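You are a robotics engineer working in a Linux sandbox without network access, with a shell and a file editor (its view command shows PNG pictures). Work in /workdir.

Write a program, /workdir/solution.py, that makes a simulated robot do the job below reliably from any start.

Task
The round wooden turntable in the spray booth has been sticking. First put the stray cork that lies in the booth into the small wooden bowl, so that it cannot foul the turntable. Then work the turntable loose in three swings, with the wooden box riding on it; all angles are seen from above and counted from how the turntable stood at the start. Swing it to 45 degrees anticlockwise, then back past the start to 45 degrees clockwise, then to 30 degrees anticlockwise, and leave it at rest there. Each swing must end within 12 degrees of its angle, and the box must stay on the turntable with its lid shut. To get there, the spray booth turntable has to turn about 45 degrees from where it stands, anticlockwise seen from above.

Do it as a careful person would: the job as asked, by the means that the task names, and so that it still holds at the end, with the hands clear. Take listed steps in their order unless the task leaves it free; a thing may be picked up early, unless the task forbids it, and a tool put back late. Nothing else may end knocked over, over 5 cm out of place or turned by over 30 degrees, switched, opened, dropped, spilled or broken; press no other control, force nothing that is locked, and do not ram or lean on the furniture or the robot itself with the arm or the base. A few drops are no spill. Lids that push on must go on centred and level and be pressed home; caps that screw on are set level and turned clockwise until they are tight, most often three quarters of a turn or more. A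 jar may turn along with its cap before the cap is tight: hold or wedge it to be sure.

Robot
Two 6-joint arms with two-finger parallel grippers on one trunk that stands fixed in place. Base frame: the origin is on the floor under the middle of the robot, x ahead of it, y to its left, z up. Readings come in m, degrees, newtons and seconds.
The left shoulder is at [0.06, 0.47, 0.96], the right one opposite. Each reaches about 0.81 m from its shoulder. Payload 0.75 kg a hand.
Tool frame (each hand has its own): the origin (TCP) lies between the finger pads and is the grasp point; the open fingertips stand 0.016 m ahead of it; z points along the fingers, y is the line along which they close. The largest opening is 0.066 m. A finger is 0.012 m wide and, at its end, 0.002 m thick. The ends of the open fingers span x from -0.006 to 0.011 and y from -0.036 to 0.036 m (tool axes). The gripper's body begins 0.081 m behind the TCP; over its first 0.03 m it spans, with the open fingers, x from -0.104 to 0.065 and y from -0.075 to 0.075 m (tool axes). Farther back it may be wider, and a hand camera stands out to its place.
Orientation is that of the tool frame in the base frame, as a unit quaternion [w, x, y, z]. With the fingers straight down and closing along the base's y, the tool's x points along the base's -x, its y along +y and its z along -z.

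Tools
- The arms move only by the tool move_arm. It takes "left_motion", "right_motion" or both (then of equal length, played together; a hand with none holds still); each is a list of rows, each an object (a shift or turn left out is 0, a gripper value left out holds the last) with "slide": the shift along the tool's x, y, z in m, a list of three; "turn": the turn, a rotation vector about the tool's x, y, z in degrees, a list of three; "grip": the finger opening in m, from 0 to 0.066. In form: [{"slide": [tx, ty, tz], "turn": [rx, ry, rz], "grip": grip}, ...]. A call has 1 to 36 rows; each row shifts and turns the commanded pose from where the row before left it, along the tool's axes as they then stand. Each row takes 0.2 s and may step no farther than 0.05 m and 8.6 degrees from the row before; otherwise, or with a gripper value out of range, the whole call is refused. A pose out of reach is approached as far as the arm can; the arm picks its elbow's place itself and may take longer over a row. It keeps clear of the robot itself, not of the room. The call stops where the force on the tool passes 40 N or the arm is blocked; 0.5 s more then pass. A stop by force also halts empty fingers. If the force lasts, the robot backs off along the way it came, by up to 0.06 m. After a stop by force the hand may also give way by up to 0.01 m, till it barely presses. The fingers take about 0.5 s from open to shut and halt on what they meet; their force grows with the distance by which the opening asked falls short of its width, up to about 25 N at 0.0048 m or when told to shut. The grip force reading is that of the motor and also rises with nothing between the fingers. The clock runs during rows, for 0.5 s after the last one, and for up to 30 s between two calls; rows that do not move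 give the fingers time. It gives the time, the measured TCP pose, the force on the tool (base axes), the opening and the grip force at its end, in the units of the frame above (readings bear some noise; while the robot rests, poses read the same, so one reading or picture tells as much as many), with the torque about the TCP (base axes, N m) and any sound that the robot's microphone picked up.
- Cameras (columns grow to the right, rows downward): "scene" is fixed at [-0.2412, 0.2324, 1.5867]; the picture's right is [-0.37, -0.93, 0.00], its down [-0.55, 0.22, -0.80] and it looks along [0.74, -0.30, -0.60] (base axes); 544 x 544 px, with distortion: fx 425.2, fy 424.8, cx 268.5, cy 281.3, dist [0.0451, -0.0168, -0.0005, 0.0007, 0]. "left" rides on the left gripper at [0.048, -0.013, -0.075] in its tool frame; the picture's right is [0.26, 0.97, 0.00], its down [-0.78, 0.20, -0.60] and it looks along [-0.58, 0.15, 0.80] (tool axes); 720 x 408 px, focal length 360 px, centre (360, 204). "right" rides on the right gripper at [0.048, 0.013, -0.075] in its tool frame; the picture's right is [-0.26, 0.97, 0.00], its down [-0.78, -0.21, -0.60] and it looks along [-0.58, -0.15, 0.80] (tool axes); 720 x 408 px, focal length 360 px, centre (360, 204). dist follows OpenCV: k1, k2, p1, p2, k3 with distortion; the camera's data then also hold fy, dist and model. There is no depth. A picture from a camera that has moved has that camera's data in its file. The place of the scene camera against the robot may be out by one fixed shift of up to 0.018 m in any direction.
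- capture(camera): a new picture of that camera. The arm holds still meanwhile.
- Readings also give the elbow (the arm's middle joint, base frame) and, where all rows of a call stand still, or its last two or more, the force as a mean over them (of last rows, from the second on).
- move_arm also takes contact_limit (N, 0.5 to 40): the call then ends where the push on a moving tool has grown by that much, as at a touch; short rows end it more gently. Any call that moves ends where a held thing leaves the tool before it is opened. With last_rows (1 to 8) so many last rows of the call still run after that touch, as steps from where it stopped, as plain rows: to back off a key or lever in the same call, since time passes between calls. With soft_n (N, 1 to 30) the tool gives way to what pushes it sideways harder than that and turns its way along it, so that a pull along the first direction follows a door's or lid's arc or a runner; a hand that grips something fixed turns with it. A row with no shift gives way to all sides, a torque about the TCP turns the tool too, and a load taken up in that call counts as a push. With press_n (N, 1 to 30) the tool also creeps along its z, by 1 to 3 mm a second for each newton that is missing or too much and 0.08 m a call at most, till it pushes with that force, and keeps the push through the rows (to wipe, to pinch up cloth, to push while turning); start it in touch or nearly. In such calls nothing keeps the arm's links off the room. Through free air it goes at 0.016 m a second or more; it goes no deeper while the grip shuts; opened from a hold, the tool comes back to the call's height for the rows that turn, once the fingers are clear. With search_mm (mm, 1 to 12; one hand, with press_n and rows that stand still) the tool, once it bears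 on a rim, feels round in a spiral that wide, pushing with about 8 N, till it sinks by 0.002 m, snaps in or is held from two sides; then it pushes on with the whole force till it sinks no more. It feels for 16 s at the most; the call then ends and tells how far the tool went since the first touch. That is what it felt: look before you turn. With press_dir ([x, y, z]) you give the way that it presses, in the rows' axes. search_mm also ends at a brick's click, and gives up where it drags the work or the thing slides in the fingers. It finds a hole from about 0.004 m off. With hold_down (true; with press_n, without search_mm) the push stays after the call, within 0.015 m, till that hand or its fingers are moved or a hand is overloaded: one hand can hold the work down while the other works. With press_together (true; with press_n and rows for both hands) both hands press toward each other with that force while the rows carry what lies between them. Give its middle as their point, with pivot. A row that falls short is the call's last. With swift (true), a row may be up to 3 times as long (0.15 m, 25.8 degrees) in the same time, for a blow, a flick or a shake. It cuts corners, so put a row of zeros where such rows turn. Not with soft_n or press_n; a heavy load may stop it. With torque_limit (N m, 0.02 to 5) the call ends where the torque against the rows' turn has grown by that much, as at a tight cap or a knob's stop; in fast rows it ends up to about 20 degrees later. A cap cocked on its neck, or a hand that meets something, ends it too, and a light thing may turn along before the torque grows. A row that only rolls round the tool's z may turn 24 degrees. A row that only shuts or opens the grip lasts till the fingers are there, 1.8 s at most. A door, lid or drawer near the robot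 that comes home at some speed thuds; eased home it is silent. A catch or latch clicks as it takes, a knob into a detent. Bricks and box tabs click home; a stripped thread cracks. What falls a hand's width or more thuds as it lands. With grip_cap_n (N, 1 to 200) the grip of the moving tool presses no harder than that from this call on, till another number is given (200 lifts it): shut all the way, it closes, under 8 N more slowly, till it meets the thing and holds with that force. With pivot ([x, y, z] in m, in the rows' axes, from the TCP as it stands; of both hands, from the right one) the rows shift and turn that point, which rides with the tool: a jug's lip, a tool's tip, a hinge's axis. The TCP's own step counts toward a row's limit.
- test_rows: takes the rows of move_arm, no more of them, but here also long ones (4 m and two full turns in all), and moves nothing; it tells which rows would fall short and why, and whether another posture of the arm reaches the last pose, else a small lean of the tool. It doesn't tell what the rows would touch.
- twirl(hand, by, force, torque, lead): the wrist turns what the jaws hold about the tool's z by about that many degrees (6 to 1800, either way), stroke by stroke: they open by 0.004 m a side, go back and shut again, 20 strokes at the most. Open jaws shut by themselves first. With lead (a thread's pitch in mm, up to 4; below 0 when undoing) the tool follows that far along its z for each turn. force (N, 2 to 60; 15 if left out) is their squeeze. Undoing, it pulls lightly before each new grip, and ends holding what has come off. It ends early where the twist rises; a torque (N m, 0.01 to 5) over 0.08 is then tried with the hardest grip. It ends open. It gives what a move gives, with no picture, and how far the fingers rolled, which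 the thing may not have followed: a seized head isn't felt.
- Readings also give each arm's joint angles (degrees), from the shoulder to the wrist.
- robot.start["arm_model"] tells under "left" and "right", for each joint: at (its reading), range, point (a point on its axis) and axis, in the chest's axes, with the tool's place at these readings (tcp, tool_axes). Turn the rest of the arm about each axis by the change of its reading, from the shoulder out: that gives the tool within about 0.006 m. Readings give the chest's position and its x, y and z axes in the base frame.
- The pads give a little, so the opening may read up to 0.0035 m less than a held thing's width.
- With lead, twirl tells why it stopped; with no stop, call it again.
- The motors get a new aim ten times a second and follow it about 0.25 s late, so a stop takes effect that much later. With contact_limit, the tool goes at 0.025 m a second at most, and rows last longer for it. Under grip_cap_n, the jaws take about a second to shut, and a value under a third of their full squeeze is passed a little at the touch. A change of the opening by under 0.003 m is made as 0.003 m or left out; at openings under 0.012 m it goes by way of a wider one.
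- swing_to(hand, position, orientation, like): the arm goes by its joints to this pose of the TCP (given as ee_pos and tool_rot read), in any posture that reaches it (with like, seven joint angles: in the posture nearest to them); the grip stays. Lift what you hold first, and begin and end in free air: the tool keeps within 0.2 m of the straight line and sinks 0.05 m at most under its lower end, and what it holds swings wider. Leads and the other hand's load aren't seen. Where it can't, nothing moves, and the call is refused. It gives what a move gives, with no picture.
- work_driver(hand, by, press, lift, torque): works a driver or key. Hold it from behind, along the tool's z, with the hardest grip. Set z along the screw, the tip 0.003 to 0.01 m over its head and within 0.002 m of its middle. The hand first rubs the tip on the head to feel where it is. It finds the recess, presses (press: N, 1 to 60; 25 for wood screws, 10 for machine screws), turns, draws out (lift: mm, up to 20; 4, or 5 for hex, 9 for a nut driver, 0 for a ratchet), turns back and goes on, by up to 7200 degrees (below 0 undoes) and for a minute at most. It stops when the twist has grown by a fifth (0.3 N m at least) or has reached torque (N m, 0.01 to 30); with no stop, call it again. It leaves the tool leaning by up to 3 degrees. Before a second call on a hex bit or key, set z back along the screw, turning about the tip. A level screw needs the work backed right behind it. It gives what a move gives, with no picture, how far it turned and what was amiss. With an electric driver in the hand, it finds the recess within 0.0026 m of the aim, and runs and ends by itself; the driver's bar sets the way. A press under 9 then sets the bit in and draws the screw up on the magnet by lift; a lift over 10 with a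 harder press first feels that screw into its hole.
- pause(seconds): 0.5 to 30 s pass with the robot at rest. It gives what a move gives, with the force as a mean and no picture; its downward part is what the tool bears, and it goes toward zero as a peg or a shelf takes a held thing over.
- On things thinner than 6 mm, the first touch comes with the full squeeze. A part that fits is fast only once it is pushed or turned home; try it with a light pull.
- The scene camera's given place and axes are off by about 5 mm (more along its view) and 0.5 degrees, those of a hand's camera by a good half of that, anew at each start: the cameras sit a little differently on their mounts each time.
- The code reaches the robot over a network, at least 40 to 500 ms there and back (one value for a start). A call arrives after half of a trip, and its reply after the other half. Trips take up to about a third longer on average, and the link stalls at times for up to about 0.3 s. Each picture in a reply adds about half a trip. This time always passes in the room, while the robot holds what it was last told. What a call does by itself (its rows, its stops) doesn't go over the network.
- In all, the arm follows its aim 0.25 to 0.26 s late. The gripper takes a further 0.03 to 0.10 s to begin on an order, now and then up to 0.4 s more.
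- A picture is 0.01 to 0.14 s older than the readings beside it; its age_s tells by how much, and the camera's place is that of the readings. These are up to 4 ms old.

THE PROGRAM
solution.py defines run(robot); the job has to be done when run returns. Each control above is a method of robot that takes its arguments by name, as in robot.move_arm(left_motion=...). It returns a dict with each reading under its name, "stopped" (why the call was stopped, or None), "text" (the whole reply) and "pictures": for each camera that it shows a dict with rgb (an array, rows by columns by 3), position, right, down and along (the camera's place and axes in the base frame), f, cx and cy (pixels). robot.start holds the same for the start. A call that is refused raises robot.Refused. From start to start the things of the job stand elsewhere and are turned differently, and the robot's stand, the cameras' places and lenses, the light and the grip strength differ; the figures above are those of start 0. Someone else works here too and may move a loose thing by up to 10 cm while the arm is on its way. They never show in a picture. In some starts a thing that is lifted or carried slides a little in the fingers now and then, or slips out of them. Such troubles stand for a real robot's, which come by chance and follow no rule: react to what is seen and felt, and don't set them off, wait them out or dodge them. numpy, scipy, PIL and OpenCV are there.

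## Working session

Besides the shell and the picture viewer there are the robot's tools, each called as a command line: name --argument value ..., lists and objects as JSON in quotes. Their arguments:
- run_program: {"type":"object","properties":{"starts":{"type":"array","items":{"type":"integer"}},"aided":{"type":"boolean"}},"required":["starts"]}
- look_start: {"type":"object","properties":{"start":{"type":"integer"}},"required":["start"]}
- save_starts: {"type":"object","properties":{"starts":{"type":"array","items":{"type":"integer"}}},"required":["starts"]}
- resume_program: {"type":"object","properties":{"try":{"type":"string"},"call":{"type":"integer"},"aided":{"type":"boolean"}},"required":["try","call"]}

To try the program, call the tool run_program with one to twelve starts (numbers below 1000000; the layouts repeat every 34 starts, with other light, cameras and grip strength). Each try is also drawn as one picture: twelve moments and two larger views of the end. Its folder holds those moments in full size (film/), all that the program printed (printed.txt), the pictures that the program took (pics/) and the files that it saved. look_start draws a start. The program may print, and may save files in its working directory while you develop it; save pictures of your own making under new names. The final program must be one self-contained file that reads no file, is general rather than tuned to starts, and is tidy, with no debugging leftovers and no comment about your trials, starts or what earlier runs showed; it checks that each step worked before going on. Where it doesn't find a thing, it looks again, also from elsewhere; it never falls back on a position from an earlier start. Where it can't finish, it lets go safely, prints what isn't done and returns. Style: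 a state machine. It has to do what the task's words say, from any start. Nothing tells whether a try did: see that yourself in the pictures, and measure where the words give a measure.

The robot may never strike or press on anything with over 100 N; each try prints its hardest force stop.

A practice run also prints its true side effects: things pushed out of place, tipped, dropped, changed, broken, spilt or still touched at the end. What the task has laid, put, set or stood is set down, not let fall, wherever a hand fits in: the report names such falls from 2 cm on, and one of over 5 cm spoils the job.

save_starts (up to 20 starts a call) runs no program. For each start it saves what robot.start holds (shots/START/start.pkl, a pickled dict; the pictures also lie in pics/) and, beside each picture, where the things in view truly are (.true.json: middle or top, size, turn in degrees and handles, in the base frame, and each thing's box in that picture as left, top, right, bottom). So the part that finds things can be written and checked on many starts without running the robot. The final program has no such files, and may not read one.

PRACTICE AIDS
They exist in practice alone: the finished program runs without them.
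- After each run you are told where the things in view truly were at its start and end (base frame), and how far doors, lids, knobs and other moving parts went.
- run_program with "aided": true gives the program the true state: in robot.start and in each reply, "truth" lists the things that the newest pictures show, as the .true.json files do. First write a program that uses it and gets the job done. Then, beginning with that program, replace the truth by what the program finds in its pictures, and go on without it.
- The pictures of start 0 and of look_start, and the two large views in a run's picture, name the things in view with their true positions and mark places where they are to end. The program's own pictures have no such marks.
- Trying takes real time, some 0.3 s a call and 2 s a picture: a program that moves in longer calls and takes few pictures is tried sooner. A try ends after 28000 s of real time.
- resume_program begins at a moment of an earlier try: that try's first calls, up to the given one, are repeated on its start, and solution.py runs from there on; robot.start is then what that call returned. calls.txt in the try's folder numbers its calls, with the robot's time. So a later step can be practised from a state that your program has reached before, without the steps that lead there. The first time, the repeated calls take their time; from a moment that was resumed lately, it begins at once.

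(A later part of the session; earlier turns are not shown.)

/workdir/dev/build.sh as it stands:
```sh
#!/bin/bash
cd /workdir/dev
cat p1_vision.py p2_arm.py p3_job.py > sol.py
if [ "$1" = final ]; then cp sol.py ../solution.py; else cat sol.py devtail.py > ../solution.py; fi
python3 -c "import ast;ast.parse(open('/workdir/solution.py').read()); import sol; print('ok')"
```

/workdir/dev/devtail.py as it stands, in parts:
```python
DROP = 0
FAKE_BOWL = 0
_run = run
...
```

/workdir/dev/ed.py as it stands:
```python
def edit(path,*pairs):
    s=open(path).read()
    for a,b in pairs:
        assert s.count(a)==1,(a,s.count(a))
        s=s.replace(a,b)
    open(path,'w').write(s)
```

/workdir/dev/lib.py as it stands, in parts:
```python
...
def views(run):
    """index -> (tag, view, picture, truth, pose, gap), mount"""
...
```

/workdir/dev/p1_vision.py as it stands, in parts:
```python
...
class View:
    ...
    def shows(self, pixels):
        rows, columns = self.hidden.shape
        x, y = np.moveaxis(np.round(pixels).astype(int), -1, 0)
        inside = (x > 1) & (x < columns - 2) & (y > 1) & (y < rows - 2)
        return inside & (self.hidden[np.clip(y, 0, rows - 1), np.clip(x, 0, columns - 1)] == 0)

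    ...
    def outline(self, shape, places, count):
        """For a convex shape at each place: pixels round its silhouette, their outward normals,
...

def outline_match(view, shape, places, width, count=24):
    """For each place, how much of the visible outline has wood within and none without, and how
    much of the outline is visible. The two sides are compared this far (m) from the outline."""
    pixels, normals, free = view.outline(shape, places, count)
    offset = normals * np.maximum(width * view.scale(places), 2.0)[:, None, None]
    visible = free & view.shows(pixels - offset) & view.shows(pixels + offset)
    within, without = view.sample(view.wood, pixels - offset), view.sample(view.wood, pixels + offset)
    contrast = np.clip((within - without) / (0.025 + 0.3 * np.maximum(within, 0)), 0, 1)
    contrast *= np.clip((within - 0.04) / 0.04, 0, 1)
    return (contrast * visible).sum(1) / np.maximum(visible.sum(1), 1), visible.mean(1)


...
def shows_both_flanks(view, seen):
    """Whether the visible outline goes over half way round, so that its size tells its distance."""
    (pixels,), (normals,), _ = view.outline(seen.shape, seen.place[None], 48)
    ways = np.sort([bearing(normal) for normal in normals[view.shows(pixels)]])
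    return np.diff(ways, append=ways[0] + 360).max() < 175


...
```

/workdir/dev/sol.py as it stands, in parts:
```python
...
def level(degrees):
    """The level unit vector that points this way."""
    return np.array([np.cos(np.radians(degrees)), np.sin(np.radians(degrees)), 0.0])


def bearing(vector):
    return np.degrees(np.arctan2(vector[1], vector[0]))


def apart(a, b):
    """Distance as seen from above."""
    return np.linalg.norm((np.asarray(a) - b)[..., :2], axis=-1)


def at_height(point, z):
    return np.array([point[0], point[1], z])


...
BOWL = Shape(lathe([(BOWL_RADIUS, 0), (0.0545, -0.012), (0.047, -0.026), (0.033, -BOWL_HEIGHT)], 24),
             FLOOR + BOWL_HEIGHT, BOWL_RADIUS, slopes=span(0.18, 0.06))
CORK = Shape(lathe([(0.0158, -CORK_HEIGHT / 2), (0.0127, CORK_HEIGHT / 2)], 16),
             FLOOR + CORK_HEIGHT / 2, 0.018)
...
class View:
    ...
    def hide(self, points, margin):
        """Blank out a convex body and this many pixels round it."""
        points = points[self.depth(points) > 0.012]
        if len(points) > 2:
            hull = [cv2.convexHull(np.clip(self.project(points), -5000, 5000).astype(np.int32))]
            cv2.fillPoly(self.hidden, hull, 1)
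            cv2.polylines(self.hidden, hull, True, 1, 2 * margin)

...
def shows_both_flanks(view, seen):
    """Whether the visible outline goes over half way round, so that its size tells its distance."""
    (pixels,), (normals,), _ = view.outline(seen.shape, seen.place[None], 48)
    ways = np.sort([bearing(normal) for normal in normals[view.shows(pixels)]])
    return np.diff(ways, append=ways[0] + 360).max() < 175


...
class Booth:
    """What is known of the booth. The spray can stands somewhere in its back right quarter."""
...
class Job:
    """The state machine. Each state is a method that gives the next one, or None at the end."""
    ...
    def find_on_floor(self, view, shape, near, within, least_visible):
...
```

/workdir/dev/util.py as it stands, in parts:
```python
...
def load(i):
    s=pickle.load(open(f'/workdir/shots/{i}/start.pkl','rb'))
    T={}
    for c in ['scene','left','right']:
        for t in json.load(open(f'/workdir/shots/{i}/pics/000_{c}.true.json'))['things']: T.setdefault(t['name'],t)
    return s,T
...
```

View /workdir/pics/a.png

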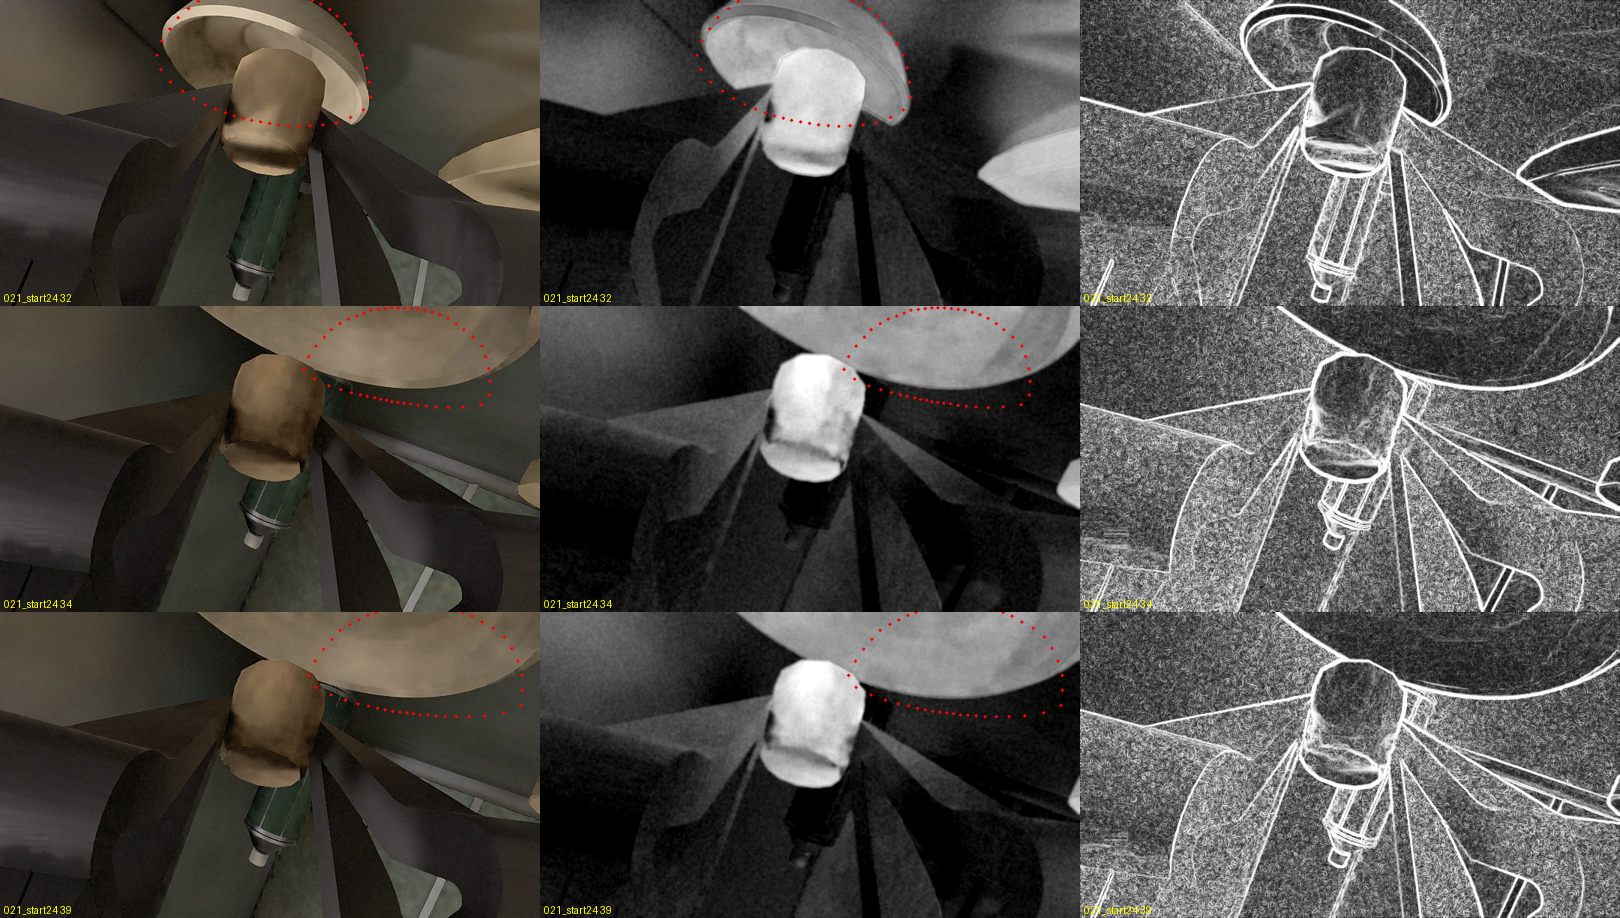

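```bash
cd /workdir/dev && cat hs8.py; cat lib.py | head -60
```

```text
"""Replay every logged picture in which the bowl is looked for, with the present and the former code."""
import sys,glob,os,re,time
from lib import *
import sol, final_v1 as old
from multiprocessing import Pool
def one(run):
    try: V,m=views(run)
    except Exception as e: return []
    L=pickle.load(open(f'/workdir/runs/{run}/log.pkl','rb'))
    tr=open(f'/workdir/runs/{run}/trace.txt').read().splitlines()
    num=r'-?\d+\.?\d*(?:e-?\d+)?'; out=[]; disc=None; shape=BOWL; rng=np.random.default_rng(1); T={}
    for i,l in enumerate(tr):
        if l.startswith('fake bowl'): break
        if l.startswith('# see_box') and 'disc' in l: disc=np.array([float(x) for x in re.findall(num,l.split('disc')[-1])][:3])
        mm=re.match(r'(\d+) cap (\S+)',l)
        if not mm or 'bowl' not in mm.group(2): continue
        k=int(mm.group(1)); tag=mm.group(2)
        tb=np.array(eval(re.search(r'bowl (\[.*?\])',l).group(1))) if 'bowl [' in l else None
        if tb is None: continue
        if k in V: _,v,p,T,po,gap=V[k]
        else: v=View(L[k][1]['pictures']['scene'])
        kind='scene' if k not in V else 'second' if 'set_down' in tag else 'first' if 'holding' in tag else 'open' if 'see_bowl' in tag else 'survey'
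        want=tb
        if kind in('first','second'):
            a=re.findall(r'array\(\[(.*?)\]',tr[i+1])
            if len(a)<2: continue
            place=po.position+po.rotation@np.array([float(x) for x in a[1].split(',')]); v.hide(CORK.points+place,12); want=place+tb-np.array(T['bottle cork']['centre'])
        near=at_height(want,BOWL.height)+np.r_[rng.normal(0,0.006,2),0]; res=[]
        for M in (old,sol):
            j=M.Job.__new__(M.Job); j.booth=M.Booth(); j.booth.disc=disc
            if k in V:
                class A: pose=po
                j.arm=A
            if kind=='survey': s=j.find_on_floor(v,M.BOWL,disc,0.5,0.5); q=s and v.grounded(s.place,BOWL.height)
            elif kind=='scene': s=j.find_on_floor(v,M.BOWL,near,0.14,0.5); q=s and v.on_level(s.place,BOWL.height)
            elif kind=='open':
                s=j.find_on_floor(v,M.BOWL,near,0.12,0.35); q=s and j.ranged(s.place,BOWL.height)
                if s and M is sol: shape=s.shape
            else:
                s=j.find_on_floor(v,shape if M is sol else M.BOWL,near,0.03,0.2) or j.find_on_floor(v,M.BOWL,near,0.12,0.25); q=s and s.place
            res.append(apart(q,want)*1000 if s else np.nan)
        out.append((run,k,kind,*res,bool(s and shows_both_flanks(v,s))))
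    return out
runs=sorted(os.path.basename(os.path.dirname(p)) for p in glob.glob('/workdir/runs/0*/log.pkl') if int(os.path.basename(os.path.dirname(p))[:3])>=11)
with Pool(2) as P: R=sum(P.map(one,runs),[])
for kd in ('survey','scene','open','first','second'):
    for c,n in ((3,'old'),(4,'new')):
        E=np.array([r[c] for r in R if r[2]==kd])
        print('%-7s %s n %3d none %3d med %4.1f p90 %4.1f max %5.1f >15: %d >30: %d'%(kd,n,len(E),np.isnan(E).sum(),np.nanmedian(E),np.nanpercentile(E,90),np.nanmax(E),(E>15).sum(),(E>30).sum()))
for r in R:
    if (r[2] in('open','first') and not r[4]<14) or (r[2] in('survey','scene') and r[4]>33): print(r)
from util import *; from sol import *
np.set_printoptions(precision=1,suppress=True,linewidth=200,legacy='1.25')
def pose(last):
    w,x,y,z=last['left_tool_rot']; return Pose(np.array(last['left_ee_pos']),Rotation.from_quat([x,y,z,w]).as_matrix())
def views(run):
    """index -> (tag, view, picture, truth, pose, gap), mount"""
    L=pickle.load(open(f'/workdir/runs/{run}/log.pkl','rb')); T={}; out={}; last={}; m=Mount()
    for k,(t,r) in enumerate(L):
        last={**last,**r}
        for x in r.get('truth',[]): T[x['name']]=x
        if k and 'left' in r.get('pictures',{}):
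            p=r['pictures']['left']; v=View(p); po=pose(last); gap=last['left_finger_gap']
            if m.pictures<4 and gap>OPEN-0.001: m.learn(v,po)
            v.origin+=po.rotation@m.shift
            for c in finger_corners(gap): v.hide(c@po.rotation.T+po.position,10)
            out[k]=(t,v,p,dict(T),po,gap)
    return out,m
```

```bash
cd /workdir/dev && cat > hs9.py <<'E'
"""Holding views, with the guess of the bowl's place off by up to 10 cm."""
import sys,glob,os,re,time
from lib import *
import sol
from multiprocessing import Pool
def one(run):
    try: V,m=views(run)
    except Exception as e: return []
    tr=open(f'/workdir/runs/{run}/trace.txt').read().splitlines()
    num=r'-?\d+\.?\d*(?:e-?\d+)?'; out=[]; disc=None; shape=BOWL; rng=np.random.default_rng(1)
    for i,l in enumerate(tr):
        if l.startswith('# see_box') and 'disc' in l: disc=np.array([float(x) for x in re.findall(num,l.split('disc')[-1])][:3])
        mm=re.match(r'(\d+) cap (\S+)',l)
        if not mm or 'see_bowl' not in mm.group(2): continue
        k=int(mm.group(1)); tag=mm.group(2)
        tb=np.array(eval(re.search(r'bowl (\[.*?\])',l).group(1))) if 'bowl [' in l else None
        if tb is None or k not in V: continue
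        _,v,p,T,po,gap=V[k]
        j=Job.__new__(Job); j.booth=Booth(); j.booth.disc=disc
        if 'holding' not in tag:
            s=j.find_on_floor(v,BOWL,at_height(tb,BOWL.height),0.12,0.35)
            if s: shape=s.shape
            continue
        a=re.findall(r'array\(\[(.*?)\]',tr[i+1])
        if len(a)<2: continue
        place=po.position+po.rotation@np.array([float(x) for x in a[1].split(',')]); v.hide(CORK.points+place,12); want=place+tb-np.array(T['bottle cork']['centre'])
        # the guess that would have brought the hand here for a first look
        way=level(bearing(po.position-np.array([0.06,0.47,0.96])))
        for back in (0.058,):
            near=at_height(po.position+back*way,BOWL.height)
            for name,s in (('narrow',j.find_on_floor(v,shape,near,0.03,0.2)),('wide',j.find_on_floor(v,BOWL,near,0.12,0.25))):
                if s: out.append((run,k,name,round(apart(near,want)*1000),round(apart(s.place,want)*1000),round(apart(s.place,near)*1000),round(1000*(s.place[2]-BOWL.height)),round(s.match,2),round(s.visible,2),bool(shows_both_flanks(v,s))))
                else: out.append((run,k,name,round(apart(near,want)*1000),None))
    return out
runs=sorted(os.path.basename(os.path.dirname(p)) for p in glob.glob('/workdir/runs/0*/log.pkl') if int(os.path.basename(os.path.dirname(p))[:3])>=11)
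with Pool(2) as P: R=sum(P.map(one,runs),[])
pickle.dump(R,open('hs9.pkl','wb'))
E
time python3 hs9.py; python3 - <<'E'
import pickle, numpy as np
R=pickle.load(open('/workdir/dev/hs9.pkl','rb'))
F=[r for r in R if r[4] is not None]
print(len(R),len(F))
print('run k kind guess_err err moved dz match visible flanks')
for r in F:
    if r[4]>15 and (r[9] or r[5]<12): print(r)
G=[r for r in F if r[4]<=15 and r[9]]
for c,n in ((6,'dz'),(7,'match'),(8,'vis')): print(n,np.percentile([r[c] for r in G],[0,1,5,25,50,75,95,99,100]))
print(len(G))
E
```

```text
324 290
run k kind guess_err err moved dz match visible flanks
('011_start22', 31, 'wide', 51, 19, 44, -5, np.float64(0.92), np.float64(0.35), True)
('012_start2', 56, 'wide', 55, 27, 42, 2, np.float64(0.84), np.float64(0.35), True)
('013_start36', 58, 'wide', 53, 30, 38, 0, np.float64(0.89), np.float64(0.35), True)
('014_start40', 32, 'wide', 72, 41, 63, -7, np.float64(0.91), np.float64(0.42), True)
('014_start42', 36, 'wide', 45, 30, 70, -14, np.float64(0.95), np.float64(0.4), True)
('015_start3417', 30, 'wide', 52, 22, 37, 2, np.float64(0.85), np.float64(0.31), True)
('016_start3402', 46, 'wide', 59, 52, 42, 0, np.float64(0.92), np.float64(0.46), True)
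('017_start6802', 36, 'wide', 48, 30, 36, -1, np.float64(0.92), np.float64(0.33), True)
('017_start6805', 36, 'wide', 49, 17, 38, -1, np.float64(0.98), np.float64(0.31), True)
('019_start24', 33, 'wide', 55, 106, 72, -13, np.float64(0.71), np.float64(0.52), True)
('020_start24', 49, 'wide', 63, 105, 73, -14, np.float64(0.9), np.float64(0.42), True)
('020_start58', 35, 'wide', 56, 106, 82, -16, np.float64(0.75), np.float64(0.54), True)
('020_start58', 40, 'wide', 53, 136, 111, -21, np.float64(0.7), np.float64(0.6), True)
('020_start63', 34, 'wide', 49, 44, 39, -8, np.float64(0.88), np.float64(0.38), True)
('020_start65', 35, 'wide', 39, 68, 53, -19, np.float64(0.87), np.float64(0.4), True)
('020_start69', 35, 'wide', 60, 66, 55, -2, np.float64(0.77), np.float64(0.35), True)
('020_start70', 34, 'wide', 53, 37, 37, -1, np.float64(0.9), np.float64(0.33), True)
('021_start103', 56, 'wide', 60, 35, 41, 4, np.float64(0.88), np.float64(0.33), True)
('021_start126', 48, 'wide', 46, 98, 73, -15, np.float64(0.79), np.float64(0.46), True)
('021_start133', 35, 'wide', 38, 42, 34, -10, np.float64(0.96), np.float64(0.33), True)
('021_start160', 35, 'wide', 59, 94, 67, -13, np.float64(0.86), np.float64(0.44), True)
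('021_start24', 34, 'wide', 56, 110, 73, -12, np.float64(0.71), np.float64(0.5), True)
('021_start24', 39, 'wide', 59, 108, 76, -15, np.float64(0.74), np.float64(0.52), True)
dz [-10.    -9.    -7.    -2.     0.     4.    10.1   12.62  14.  ]
match [0.65   0.7252 0.798  0.885  0.95   0.995  1.     1.     1.    ]
vis [0.25   0.2576 0.29   0.31   0.35   0.42   0.522  0.6124 0.62  ]
139
real	0m46.981s
user	1m28.254s
sys	0m3.587s
```

```bash
cd /workdir/dev && python3 - <<'E'
import glob,re,os,numpy as np
n=0
for p in sorted(glob.glob('/workdir/runs/0*/trace.txt')):
    run=p.split('/')[-2]; last={}; lt=None; any_=False
    for l in open(p):
        m=re.match(r'(\d+) cap (\S+) \| cork (\[.*?\]|None) \S+ bowl (\[.*?\]|None)',l)
        if not m: continue
        for name,g in (('cork',3),('bowl',4)):
            if m.group(g)=='None': continue
            any_=True
            q=np.array(eval(m.group(g)))
            if name in last:
                d=(q-last[name][0])[:2]
                if np.linalg.norm(d)>0.02 and (name=='bowl' or (q[2]<0.89 and last[name][0][2]<0.89)):
                    print(run,name,d.round(3),last[name][1],'->',m.group(1),m.group(2)[:60])
            last[name]=(q,m.group(1)+' '+m.group(2)[:40])
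    n+=any_
print(n)
E
```

```text
007_start0 cork [-0.009  0.063] 20 find_cork/see_cork/look_at/look -> 22 take_cork/look
008_start5 cork [0.08  0.024] 24 find_cork/see_cork/look_at/look -> 27 take_cork/look
009_start1 cork [0.084 0.052] 23 take_cork/look -> 30 refind_cork/see_cork/look_at/look
010_start10 cork [0.049 0.003] 21 find_cork/see_cork/look_at/look -> 23 reach_for_cork/cork_stays/look
010_start12 cork [ 0.02  -0.029] 21 reach_for_cork/cork_stays/look -> 23 reach_for_cork/cork_stays/look
011_start18 cork [ 0.048 -0.039] 18 find_cork/see_cork/look_at/look/picture -> 20 reach_for_cork/cork_stays/look/picture
011_start20 cork [-0.003 -0.059] 19 find_cork/see_cork/look_at/look/picture -> 21 reach_for_cork/cork_stays/look/picture
011_start20 cork [-0.001 -0.022] 21 reach_for_cork/cork_stays/look/picture -> 23 refind_cork/see_cork/look_at/look/picture
012_start15 cork [ 0.054 -0.093] 23 take_cork/cork_stays/look/picture -> 33 check_cork/see_bowl/look_at/look/picture
012_start15 cork [0.053 0.012] 45 reach_for_cork/cork_stays/look/picture -> 47 reach_for_cork/cork_stays/look/picture
012_start2 cork [-0.003 -0.048] 25 take_cork/cork_stays/look/picture -> 35 check_cork/see_bowl/look_at/look/picture
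012_start4 cork [ 0.097 -0.089] 24 take_cork/cork_stays/look/picture -> 34 check_cork/see_bowl/look_at/look/picture
012_start7 cork [ 0.049 -0.037] 23 take_cork/cork_stays/look/picture -> 33 check_cork/see_bowl/look_at/look/picture
012_start9 cork [ 0.045 -0.06 ] 25 take_cork/cork_stays/look/picture -> 35 check_cork/see_bowl/look_at/look/picture
013_start36 cork [ 0.012 -0.02 ] 26 take_cork/cork_stays/look/picture -> 36 check_cork/see_bowl/look_at/look/picture
013_start38 cork [ 0.015 -0.057] 17 find_cork/see_cork/look_at/look/picture -> 19 reach_for_cork/cork_stays/look/picture
013_start41 cork [ 0.022 -0.028] 23 take_cork/cork_stays/look/picture -> 33 check_cork/see_bowl/look_at/look/picture
013_start49 cork [ 0.015 -0.019] 23 take_cork/cork_stays/look/picture -> 33 check_cork/see_bowl/look_at/look/picture
015_start3401 cork [-0.049 -0.039] 33 take_cork/take_cork/cork_stays/look/pict -> 41 check_cork/see_bowl/look_at/look/picture
015_start3411 bowl [0.076 0.017] 17 find_cork/see_cork/look_at/look/picture -> 20 reach_for_cork/cork_stays/look/picture
016_start3402 cork [ 0.1   -0.009] 18 find_cork/see_cork/look_at/look/picture -> 21 reach_for_cork/bowl_stays/look_from_afar
017_start6822 cork [0.039 0.051] 17 find_cork/see_cork/look_at/look/picture -> 19 reach_for_cork/bowl_stays/look_from_afar
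017_start6822 cork [0.015 0.021] 19 reach_for_cork/bowl_stays/look_from_afar -> 20 reach_for_cork/cork_stays/look/picture
020_start92 cork [ 0.014 -0.051] 25 reach_for_cork/bowl_stays/look_from_afar -> 26 reach_for_cork/cork_stays/look/picture
021_start122 cork [-0.036  0.058] 20 find_cork/see_cork/look_at/look/picture -> 22 reach_for_cork/bowl_stays/look_from_afar
021_start126 cork [ 0.002 -0.059] 24 reach_for_cork/cork_stays/look/picture -> 26 reach_for_cork/bowl_stays/look_from_afar
89
```

```bash
cd /workdir/dev && cp p1_vision.py p1_vision.v3 && cp p3_job.py p3_job.v3 && python3 - <<'E'
from ed import edit
edit('p1_vision.py',
('''def outline_match(view, shape, places, width, count=24):
    """For each place, how much of the visible outline has wood within and none without, and how
    much of the outline is visible. The two sides are compared this far (m) from the outline."""
''','''def outline_contrast(view, shape, places, width, count):
    """Round the outline at each place: how clearly there is wood within and none without, where it
    is visible, and its normals. The two sides are compared this far (m) from the outline."""
'''),
('''    contrast *= np.clip((within - 0.04) / 0.04, 0, 1)
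    return (contrast * visible).sum(1) / np.maximum(visible.sum(1), 1), visible.mean(1)
''','''    return contrast * np.clip((within - 0.04) / 0.04, 0, 1) * visible, visible, normals


def outline_match(view, shape, places, width, count=24):
    """For each place, how much of the visible outline matches, and how much of it is visible."""
    contrast, visible, _ = outline_contrast(view, shape, places, width, count)
    return contrast.sum(1) / np.maximum(visible.sum(1), 1), visible.mean(1)
'''),
('''    """Whether the visible outline goes over half way round, so that its size tells its distance."""
    (pixels,), (normals,), _ = view.outline(seen.shape, seen.place[None], 48)
    ways = np.sort([bearing(normal) for normal in normals[view.shows(pixels)]])
''','''    """Whether the matching outline goes over half way round, so that its size tells its distance."""
    (contrast,), _, (normals,) = outline_contrast(view, seen.shape, seen.place[None], 0.003, 48)
    ways = np.sort([bearing(normal) for normal in normals[contrast >= min(contrast.max(), 0.5)]])
'''))
E
./build.sh && cp hs9.pkl hs9_old.pkl && python3 hs9.py; python3 - <<'E'
import pickle, numpy as np
O=pickle.load(open('/workdir/dev/hs9_old.pkl','rb')); R=pickle.load(open('/workdir/dev/hs9.pkl','rb'))
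for n,X in (('old',O),('new',R)):
    F=[r for r in X if r[4] is not None]
    print(n,'good sure',sum(r[4]<=15 and r[9] for r in F),'good unsure',sum(r[4]<=15 and not r[9] for r in F),'bad sure',sum(r[4]>15 and r[9] for r in F),'bad unsure',sum(r[4]>15 and not r[9] for r in F))
for o,r in zip(O,R):
    if r[4] is not None and ((r[4]>15 and r[9]) or (r[4]<=15 and o[9] and not r[9])): print(r)
E
```

```text
ok
old good sure 139 good unsure 81 bad sure 23 bad unsure 47
new good sure 128 good unsure 92 bad sure 4 bad unsure 66
('011_start1', 31, 'narrow', 14, 2, 14, 8, np.float64(0.95), np.float64(0.48), False)
('011_start16', 31, 'wide', 52, 9, 50, 4, np.float64(0.93), np.float64(0.31), False)
('011_start17', 28, 'narrow', 6, 3, 6, 8, np.float64(0.92), np.float64(0.38), False)
('011_start17', 28, 'wide', 6, 3, 6, 8, np.float64(0.92), np.float64(0.38), False)
('013_start36', 58, 'wide', 53, 30, 38, 0, np.float64(0.89), np.float64(0.35), True)
('015_start3416', 28, 'narrow', 9, 6, 14, 0, np.float64(0.96), np.float64(0.38), False)
('017_start6802', 36, 'wide', 48, 30, 36, -1, np.float64(0.92), np.float64(0.33), True)
('017_start6805', 36, 'wide', 49, 17, 38, -1, np.float64(0.98), np.float64(0.31), True)
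('017_start6817', 30, 'narrow', 6, 4, 5, 10, np.float64(0.89), np.float64(0.6), False)
('017_start6817', 30, 'wide', 6, 4, 5, 10, np.float64(0.89), np.float64(0.6), False)
('017_start6820', 38, 'wide', 50, 5, 46, 9, np.float64(0.96), np.float64(0.31), False)
('020_start63', 34, 'wide', 49, 44, 39, -8, np.float64(0.88), np.float64(0.38), True)
('020_start69', 33, 'narrow', 16, 4, 20, 4, np.float64(0.89), np.float64(0.48), False)
('020_start69', 33, 'wide', 16, 14, 30, -3, np.float64(0.89), np.float64(0.5), False)
('020_start84', 30, 'wide', 11, 14, 25, -5, np.float64(1.0), np.float64(0.35), False)
```

```bash
cd /workdir/dev && sed -i 's/^FAKE_BOWL = 0/FAKE_BOWL = 1/' devtail.py && ./build.sh && grep -n "^FAKE_BOWL\|^DROP" ../solution.py
```

```text
ok
1284:DROP = 0
1285:FAKE_BOWL = 1
```

run_program --starts '[136,138,141,144,150,156,194,163]' --aided true

```text
start 136: the program ran to its end; ended at 134 s after 79 calls; force stops 0; side effects: none; picture: runs/022_start136/film.png
truly, at the start (base frame, m): bottle cork middle [0.418, 0.292, 0.887], turned -105.0 degrees; nut bowl middle [0.58, -0.005, 0.891], turned 166.0 degrees; spray booth turntable middle [0.64, 0.25, 0.906], turned to 0.0 degrees (shut 0.0, open 360.0); settled paint tin middle [0.42, -0.45, 0.927], turned -90.0 degrees; spray booth fan switch middle [0.331, -0.18, 1.156], turned to -0.0 degrees (shut 0.0, open 50.0); tin shaker door middle [0.629, -0.454, 1.101], turned to 0.0 degrees (shut 0.0, open 110.0); keepsake box lid middle [0.638, 0.25, 0.996], turned to -0.0 degrees (shut 0.0, open 100.0); tin shaker stop button middle [0.634, -0.472, 0.912], slid to -0.0 (shut 0.0, open 0.004); tin shaker start button middle [0.634, -0.428, 0.912], slid to -0.0 (shut 0.0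, open 0.004); keepsake box middle [0.64, 0.25, 0.954], turned -90.0 degrees
truly, at the end (base frame, m): bottle cork middle [0.585, -0.01, 0.894], turned -120.0 degrees; nut bowl middle [0.58, -0.005, 0.891], turned 166.0 degrees; spray booth turntable middle [0.64, 0.25, 0.906], turned to 30.8 degrees (shut 0.0, open 360.0); settled paint tin middle [0.42, -0.45, 0.927], turned -90.0 degrees; spray booth fan switch middle [0.331, -0.18, 1.156], turned to -0.0 degrees (shut 0.0, open 50.0); tin shaker door middle [0.629, -0.454, 1.101], turned to 0.0 degrees (shut 0.0, open 110.0); keepsake box lid middle [0.638, 0.249, 0.996], turned to -0.0 degrees (shut 0.0, open 100.0); keepsake box middle [0.64, 0.25, 0.954], turned -59.0 degrees; tin shaker stop button middle [0.634, -0.472, 0.912], slid to -0.0 (shut 0.0, open 0.004); tin shaker start button middle [0.634, -0.428, 0.912], slid to -0.0 (shut 0.0, open 0.004)
truly, parts that move: spray booth turntable turns from 0 (shut) to 360 (open) degrees: 0 at the start, -48.2 to 49.1 on the way, 30.8 at the end; spray booth fan switch turns from 0 (shut) to 50 (open) degrees: -0 at the start, -0 to -0 on the way, -0 at the end; tin shaker door turns from 0 (shut) to 110 (open) degrees: 0 at the start, 0 to 0 on the way, 0 at the end; keepsake box lid turns from 0 (shut) to 100 (open) degrees: -0 at the start, -0 to -0 on the way, -0 at the end; tin shaker stop button slides from 0 (shut) to 4 (open) mm: -0 at the start, -0 to -0 on the way, -0 at the end; tin shaker start button slides from 0 (shut) to 4 (open) mm: -0 at the start, -0 to -0 on the way, -0 at the end; lacquer spray can button slides from 0 (shut) to 3 (open) mm: -0 at the start, -0 to -0 on the way, -0 at the end
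fake bowl offset [-0.08 -0.02  0.  ]
The swing to 45 degrees ended at 48.
The swing to -45 degrees ended at -45.
The swing to 30 degrees ended at 32.
Done: the cork is in the bowl and the turntable has made its three swings.

start 138: the program ran to its end; ended at 220 s after 113 calls; force stops 0; side effects: nut bowl was pushed out of place; picture: runs/022_start138/film.png
truly, at the start (base frame, m): bottle cork middle [0.58, 0.046, 0.887], turned -115.0 degrees; nut bowl middle [0.577, -0.079, 0.891], turned -172.0 degrees; spray booth turntable middle [0.74, 0.25, 0.906], turned to 0.0 degrees (shut 0.0, open 360.0); spray booth fan switch middle [0.431, -0.18, 1.156], turned to -0.0 degrees (shut 0.0, open 50.0); drying rag middle [0.252, 0.61, 1.118], its own corners [[0.159, 0.601, 1.013], [0.343, 0.592, 1.031], [0.336, 0.626, 1.022], [0.15, 0.611, 1.04]], 14% lying open; keepsake box lid middle [0.738, 0.25, 0.996], turned to -0.0 degrees (shut 0.0, open 100.0); keepsake box middle [0.74, 0.25, 0.954], turned -90.0 degrees
truly, at the end (base frame, m): bottle cork middle [0.538, -0.051, 0.894], turned -94.0 degrees; nut bowl middle [0.537, -0.048, 0.891], turned -178.0 degrees; spray booth turntable middle [0.74, 0.25, 0.906], turned to 28.7 degrees (shut 0.0, open 360.0); spray booth fan switch middle [0.431, -0.18, 1.156], turned to -0.0 degrees (shut 0.0, open 50.0); drying rag middle [0.252, 0.61, 1.118], its own corners [[0.159, 0.601, 1.013], [0.343, 0.592, 1.031], [0.336, 0.626, 1.022], [0.15, 0.611, 1.04]], 14% lying open; keepsake box lid middle [0.738, 0.249, 0.996], turned to -0.0 degrees (shut 0.0, open 100.0); keepsake box middle [0.74, 0.25, 0.954], turned -61.0 degrees; settled paint tin middle [0.52, -0.45, 0.927],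 turned -90.0 degrees
truly, parts that move: spray booth turntable turns from 0 (shut) to 360 (open) degrees: 0 at the start, -48 to 44.7 on the way, 28.7 at the end; spray booth fan switch turns from 0 (shut) to 50 (open) degrees: -0 at the start, -0 to -0 on the way, -0 at the end; keepsake box lid turns from 0 (shut) to 100 (open) degrees: -0 at the start, -0 to -0 on the way, -0 at the end; lacquer spray can button slides from 0 (shut) to 3 (open) mm: -0 at the start, -0 to -0 on the way, -0 at the end
fake bowl offset [-0.016  0.082  0.   ]
The swing to 45 degrees ended at 44.
The swing to -45 degrees ended at -44.
The swing to 30 degrees ended at 29.
Done: the cork is in the bowl and the turntable has made its three swings.

start 141: the program ran to its end; ended at 125 s after 79 calls; force stops 0; side effects: none; picture: runs/022_start141/film.png
truly, at the start (base frame, m): bottle cork middle [0.375, 0.027, 0.887], turned -123.0 degrees; nut bowl middle [0.607, -0.007, 0.891], turned -56.0 degrees; spray booth turntable middle [0.59, 0.3, 0.906], turned to 0.0 degrees (shut 0.0, open 360.0); keepsake box lid middle [0.588, 0.3, 0.996], turned to -0.0 degrees (shut 0.0, open 100.0); settled paint tin middle [0.37, -0.4, 0.927], turned -90.0 degrees; keepsake box middle [0.59, 0.3, 0.954], turned -90.0 degrees; tin shaker door middle [0.579, -0.404, 1.101], turned to 0.0 degrees (shut 0.0, open 110.0); spray booth fan switch middle [0.281, -0.13, 1.156], turned to -0.0 degrees (shut 0.0, open 50.0); tin shaker stop button middle [0.584, -0.422, 0.912], slid to -0.0 (shut 0.0, open 0.004); tin shaker start button middle [0.584, -0.378, 0.912], slid to -0.0 (shut 0.0, open 0.004); resin inlay tile middle [0.38, -0.8, 0.888], turned -82.0 degrees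; curing box door middle [0.579, -0.805, 1.066], turned to 0.0 degrees (shut 0.0, open 110.0)
truly, at the end (base frame, m): bottle cork middle [0.618, -0.013, 0.894], turned -105.0 degrees; nut bowl middle [0.607, -0.007, 0.891], turned -56.0 degrees; spray booth turntable middle [0.59, 0.3, 0.906], turned to 30.7 degrees (shut 0.0, open 360.0); settled paint tin middle [0.37, -0.4, 0.927], turned -90.0 degrees; tin shaker door middle [0.579, -0.404, 1.101], turned to 0.0 degrees (shut 0.0, open 110.0); spray booth fan switch middle [0.281, -0.13, 1.156], turned to -0.0 degrees (shut 0.0, open 50.0); keepsake box lid middle [0.588, 0.299, 0.996], turned to -0.0 degrees (shut 0.0, open 100.0); tin shaker stop button middle [0.584, -0.422, 0.912], slid to -0.0 (shut 0.0, open 0.004); tin shaker start button middle [0.584, -0.378, 0.912], slid to -0.0 (shut 0.0, open 0.004); keepsake box middle [0.59, 0.3, 0.954], turned -59.0 degrees; resin inlay tile middle [0.38, -0.8, 0.888], turned -82.0 degrees; curing box door middle [0.579, -0.805, 1.066], turned to 0.0 degrees (shut 0.0, open 110.0)
truly, parts that move: spray booth turntable turns from 0 (shut) to 360 (open) degrees: 0 at the start, -47.9 to 47.4 on the way, 30.7 at the end; keepsake box lid turns from 0 (shut) to 100 (open) degrees: -0 at the start, -0 to -0 on the way, -0 at the end; tin shaker door turns from 0 (shut) to 110 (open) degrees: 0 at the start, 0 to 0 on the way, 0 at the end; spray booth fan switch turns from 0 (shut) to 50 (open) degrees: -0 at the start, -0 to -0 on the way, -0 at the end; tin shaker stop button slides from 0 (shut) to 4 (open) mm: -0 at the start, -0 to -0 on the way, -0 at the end; tin shaker start button slides from 0 (shut) to 4 (open) mm: -0 at the start, -0 to -0 on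 the way, -0 at the end; curing box door turns from 0 (shut) to 110 (open) degrees: 0 at the start, 0 to 0 on the way, 0 at the end; lacquer spray can button slides from 0 (shut) to 3 (open) mm: -0 at the start, -0 to -0 on the way, -0 at the end
fake bowl offset [0.037 0.052 0.   ]
The swing to 45 degrees ended at 47.
The swing to -45 degrees ended at -46.
The swing to 30 degrees ended at 32.
Done: the cork is in the bowl and the turntable has made its three swings.

start 144: the program ran to its end; ended at 144 s after 81 calls; force stops 0; side effects: none; picture: runs/022_start144/film.png
truly, at the start (base frame, m): bottle cork middle [0.411, 0.32, 0.887], turned -120.0 degrees; nut bowl middle [0.575, 0.013, 0.891], turned -159.0 degrees; spray booth turntable middle [0.64, 0.25, 0.906], turned to 0.0 degrees (shut 0.0, open 360.0); settled paint tin middle [0.42, -0.45, 0.927], turned -90.0 degrees; spray booth fan switch middle [0.331, -0.18, 1.156], turned to -0.0 degrees (shut 0.0, open 50.0); tin shaker door middle [0.629, -0.454, 1.101], turned to 0.0 degrees (shut 0.0, open 110.0); keepsake box lid middle [0.638, 0.25, 0.996], turned to -0.0 degrees (shut 0.0, open 100.0); tin shaker stop button middle [0.634, -0.472, 0.912], slid to -0.0 (shut 0.0, open 0.004); tin shaker start button middle [0.634, -0.428, 0.912], slid to -0.0 (shut 0.0, open 0.004); keepsake box middle [0.64, 0.25, 0.954], turned -90.0 degrees
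truly, at the end (base frame, m): bottle cork middle [0.57, 0.013, 0.894], turned -138.0 degrees; nut bowl middle [0.576, 0.013, 0.891], turned -159.0 degrees; spray booth turntable middle [0.64, 0.25, 0.906], turned to 29.2 degrees (shut 0.0, open 360.0); settled paint tin middle [0.42, -0.45, 0.927], turned -90.0 degrees; spray booth fan switch middle [0.331, -0.18, 1.156], turned to -0.0 degrees (shut 0.0, open 50.0); tin shaker door middle [0.629, -0.454, 1.101], turned to 0.0 degrees (shut 0.0, open 110.0); keepsake box lid middle [0.638, 0.249, 0.996], turned to -0.0 degrees (shut 0.0, open 100.0); keepsake box middle [0.64, 0.25, 0.954], turned -61.0 degrees; tin shaker stop button middle [0.634, -0.472, 0.912], slid to -0.0 (shut 0.0, open 0.004); tin shaker start button middle [0.634, -0.428, 0.912], slid to -0.0 (shut 0.0, open 0.004)
truly, parts that move: spray booth turntable turns from 0 (shut) to 360 (open) degrees: 0 at the start, -46.8 to 47.4 on the way, 29.2 at the end; spray booth fan switch turns from 0 (shut) to 50 (open) degrees: -0 at the start, -0 to -0 on the way, -0 at the end; tin shaker door turns from 0 (shut) to 110 (open) degrees: 0 at the start, 0 to 0 on the way, 0 at the end; keepsake box lid turns from 0 (shut) to 100 (open) degrees: -0 at the start, -0 to -0 on the way, -0 at the end; tin shaker stop button slides from 0 (shut) to 4 (open) mm: -0 at the start, -0 to -0 on the way, -0 at the end; tin shaker start button slides from 0 (shut) to 4 (open) mm: -0 at the start, -0 to -0 on the way, -0 at the end; lacquer spray can button slides from 0 (shut) to 3 (open) mm: -0 at the start, -0 to -0 on the way, -0 at the end
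fake bowl offset [ 0.002 -0.083  0.   ]
The swing to 45 degrees ended at 46.
The swing to -45 degrees ended at -44.
The swing to 30 degrees ended at 30.
Done: the cork is in the bowl and the turntable has made its three swings.

start 150: the program ran to its end; ended at 136 s after 77 calls; force stops 0; side effects: none; picture: runs/022_start150/film.png
truly, at the start (base frame, m): bottle cork middle [0.556, 0.3, 0.887], turned -116.0 degrees; nut bowl middle [0.605, 0.041, 0.891], turned 80.0 degrees; spray booth turntable middle [0.74, 0.3, 0.906], turned to 0.0 degrees (shut 0.0, open 360.0); settled paint tin middle [0.52, -0.4, 0.927], turned -90.0 degrees; spray booth fan switch middle [0.431, -0.13, 1.156], turned to -0.0 degrees (shut 0.0, open 50.0); tin shaker door middle [0.729, -0.404, 1.101], turned to 0.0 degrees (shut 0.0, open 110.0); keepsake box lid middle [0.738, 0.3, 0.996], turned to -0.0 degrees (shut 0.0, open 100.0)
truly, at the end (base frame, m): bottle cork middle [0.61, 0.039, 0.894], turned -151.0 degrees; nut bowl middle [0.605, 0.041, 0.891], turned 80.0 degrees; spray booth turntable middle [0.74, 0.3, 0.906], turned to 30.9 degrees (shut 0.0, open 360.0); settled paint tin middle [0.52, -0.4, 0.927], turned -90.0 degrees; keepsake box lid middle [0.738, 0.299, 0.996], turned to -0.0 degrees (shut 0.0, open 100.0); spray booth fan switch middle [0.431, -0.13, 1.156], turned to -0.0 degrees (shut 0.0, open 50.0); keepsake box middle [0.74, 0.3, 0.954], turned -59.0 degrees; tin shaker door middle [0.729, -0.404, 1.101], turned to 0.0 degrees (shut 0.0, open 110.0)
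truly, parts that move: spray booth turntable turns from 0 (shut) to 360 (open) degrees: 0 at the start, -48.7 to 46.8 on the way, 30.9 at the end; spray booth fan switch turns from 0 (shut) to 50 (open) degrees: -0 at the start, -0 to -0 on the way, -0 at the end; tin shaker door turns from 0 (shut) to 110 (open) degrees: 0 at the start, 0 to 0 on the way, 0 at the end; keepsake box lid turns from 0 (shut) to 100 (open) degrees: -0 at the start, -0 to -0 on the way, -0 at the end; lacquer spray can button slides from 0 (shut) to 3 (open) mm: -0 at the start, -0 to -0 on the way, -0 at the end; tin shaker start button slides from 0 (shut) to 4 (open) mm: -0 at the start, -0 to -0 on the way, -0 at the end
fake bowl offset [-0.027  0.071  0.   ]
The swing to 45 degrees ended at 45.
The swing to -45 degrees ended at -46.
The swing to 30 degrees ended at 32.
Done: the cork is in the bowl and the turntable has made its three swings.

start 156: the program ran to its end; ended at 259 s after 161 calls; force stops 0; side effects: none; picture: runs/022_start156/film.png
truly, at the start (base frame, m): bottle cork middle [0.488, 0.056, 0.887], turned -22.0 degrees; nut bowl middle [0.584, 0.007, 0.891], turned 177.0 degrees; spray booth turntable middle [0.64, 0.25, 0.906], turned to 0.0 degrees (shut 0.0, open 360.0); spray booth fan switch middle [0.331, -0.18, 1.156], turned to -0.0 degrees (shut 0.0, open 50.0); keepsake box lid middle [0.638, 0.25, 0.996], turned to -0.0 degrees (shut 0.0, open 100.0); keepsake box middle [0.64, 0.25, 0.954], turned -90.0 degrees; settled paint tin middle [0.42, -0.45, 0.927], turned -90.0 degrees
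truly, at the end (base frame, m): bottle cork middle [0.589, 0.008, 0.894], turned -26.0 degrees; nut bowl middle [0.584, 0.007, 0.891], turned 177.0 degrees; spray booth turntable middle [0.64, 0.25, 0.906], turned to 30.9 degrees (shut 0.0, open 360.0); spray booth fan switch middle [0.331, -0.18, 1.156], turned to -0.0 degrees (shut 0.0, open 50.0); keepsake box lid middle [0.638, 0.249, 0.996], turned to -0.0 degrees (shut 0.0, open 100.0); settled paint tin middle [0.42, -0.45, 0.927], turned -90.0 degrees; keepsake box middle [0.64, 0.25, 0.954], turned -59.0 degrees
truly, parts that move: spray booth turntable turns from 0 (shut) to 360 (open) degrees: 0 at the start, -46.4 to 44 on the way, 30.9 at the end; spray booth fan switch turns from 0 (shut) to 50 (open) degrees: -0 at the start, -0 to -0 on the way, -0 at the end; keepsake box lid turns from 0 (shut) to 100 (open) degrees: -0 at the start, -0 to -0 on the way, -0 at the end; lacquer spray can button slides from 0 (shut) to 3 (open) mm: -0 at the start, -0 to -0 on the way, -0 at the end
fake bowl offset [-0.079  0.011  0.   ]
'carry_cork' was stopped: stopped in row 1 (left hand): the held thing left the tool; the commanded pose is now the measured one
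The cork has left the fingers; looking for it.
The swing to 45 degrees ended at 42.
The swing to -45 degrees ended at -41.
The swing to 30 degrees ended at 31.
Done: the cork is in the bowl and the turntable has made its three swings.

start 194: the program ran to its end; ended at 155 s after 83 calls; force stops 0; side effects: none; picture: runs/022_start194/film.png
truly, at the start (base frame, m): bottle cork middle [0.479, 0.049, 0.887], turned 178.0 degrees; nut bowl middle [0.633, -0.012, 0.891], turned -169.0 degrees; spray booth turntable middle [0.74, 0.25, 0.906], turned to 0.0 degrees (shut 0.0, open 360.0); spray booth fan switch middle [0.431, -0.18, 1.156], turned to -0.0 degrees (shut 0.0, open 50.0)
truly, at the end (base frame, m): bottle cork middle [0.645, -0.017, 0.894], turned 176.0 degrees; nut bowl middle [0.633, -0.011, 0.891], turned -171.0 degrees; spray booth turntable middle [0.74, 0.25, 0.906], turned to 31.0 degrees (shut 0.0, open 360.0); spray booth fan switch middle [0.431, -0.18, 1.156], turned to -0.0 degrees (shut 0.0, open 50.0); keepsake box lid middle [0.738, 0.249, 0.996], turned to -0.0 degrees (shut 0.0, open 100.0); keepsake box middle [0.74, 0.25, 0.954], turned -59.0 degrees; settled paint tin middle [0.52, -0.45, 0.927], turned -90.0 degrees
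truly, parts that move: spray booth turntable turns from 0 (shut) to 360 (open) degrees: 0 at the start, -50.9 to 48.7 on the way, 31 at the end; spray booth fan switch turns from 0 (shut) to 50 (open) degrees: -0 at the start, -0 to -0 on the way, -0 at the end; keepsake box lid turns from 0 (shut) to 100 (open) degrees: -0 at the start, -0 to -0 on the way, -0 at the end; lacquer spray can button slides from 0 (shut) to 3 (open) mm: -0 at the start, -0 to -0 on the way, -0 at the end
fake bowl offset [-0.072 -0.04   0.   ]
The swing to 45 degrees ended at 50.
The swing to -45 degrees ended at -49.
The swing to 30 degrees ended at 32.
Done: the cork is in the bowl and the turntable has made its three swings.

start 163: the program ran to its end; ended at 160 s after 81 calls; force stops 0; side effects: none; picture: runs/022_start163/film.png
truly, at the start (base frame, m): bottle cork middle [0.49, 0.123, 0.887], turned 173.0 degrees; nut bowl middle [0.554, -0.013, 0.891], turned 123.0 degrees; spray booth turntable middle [0.74, 0.25, 0.906], turned to 0.0 degrees (shut 0.0, open 360.0); spray booth fan switch middle [0.431, -0.18, 1.156], turned to -0.0 degrees (shut 0.0, open 50.0)
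truly, at the end (base frame, m): bottle cork middle [0.555, -0.015, 0.894], turned 167.0 degrees; nut bowl middle [0.554, -0.013, 0.891], turned 123.0 degrees; spray booth turntable middle [0.74, 0.25, 0.906], turned to 28.0 degrees (shut 0.0, open 360.0); spray booth fan switch middle [0.431, -0.18, 1.156], turned to -0.0 degrees (shut 0.0, open 50.0); keepsake box lid middle [0.738, 0.249, 0.996], turned to -0.0 degrees (shut 0.0, open 100.0); keepsake box middle [0.74, 0.25, 0.954], turned -62.0 degrees; settled paint tin middle [0.52, -0.45, 0.927], turned -90.0 degrees
truly, parts that move: spray booth turntable turns from 0 (shut) to 360 (open) degrees: 0 at the start, -48.3 to 44.7 on the way, 28 at the end; spray booth fan switch turns from 0 (shut) to 50 (open) degrees: -0 at the start, -0 to -0 on the way, -0 at the end; keepsake box lid turns from 0 (shut) to 100 (open) degrees: -0 at the start, -0 to -0 on the way, -0 at the end; lacquer spray can button slides from 0 (shut) to 3 (open) mm: -0 at the start, -0 to -0 on the way, -0 at the end
fake bowl offset [-0.005  0.082  0.   ]
The swing to 45 degrees ended at 43.
The swing to -45 degrees ended at -44.
The swing to 30 degrees ended at 28.
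Done: the cork is in the bowl and the turntable has made its three swings.
```

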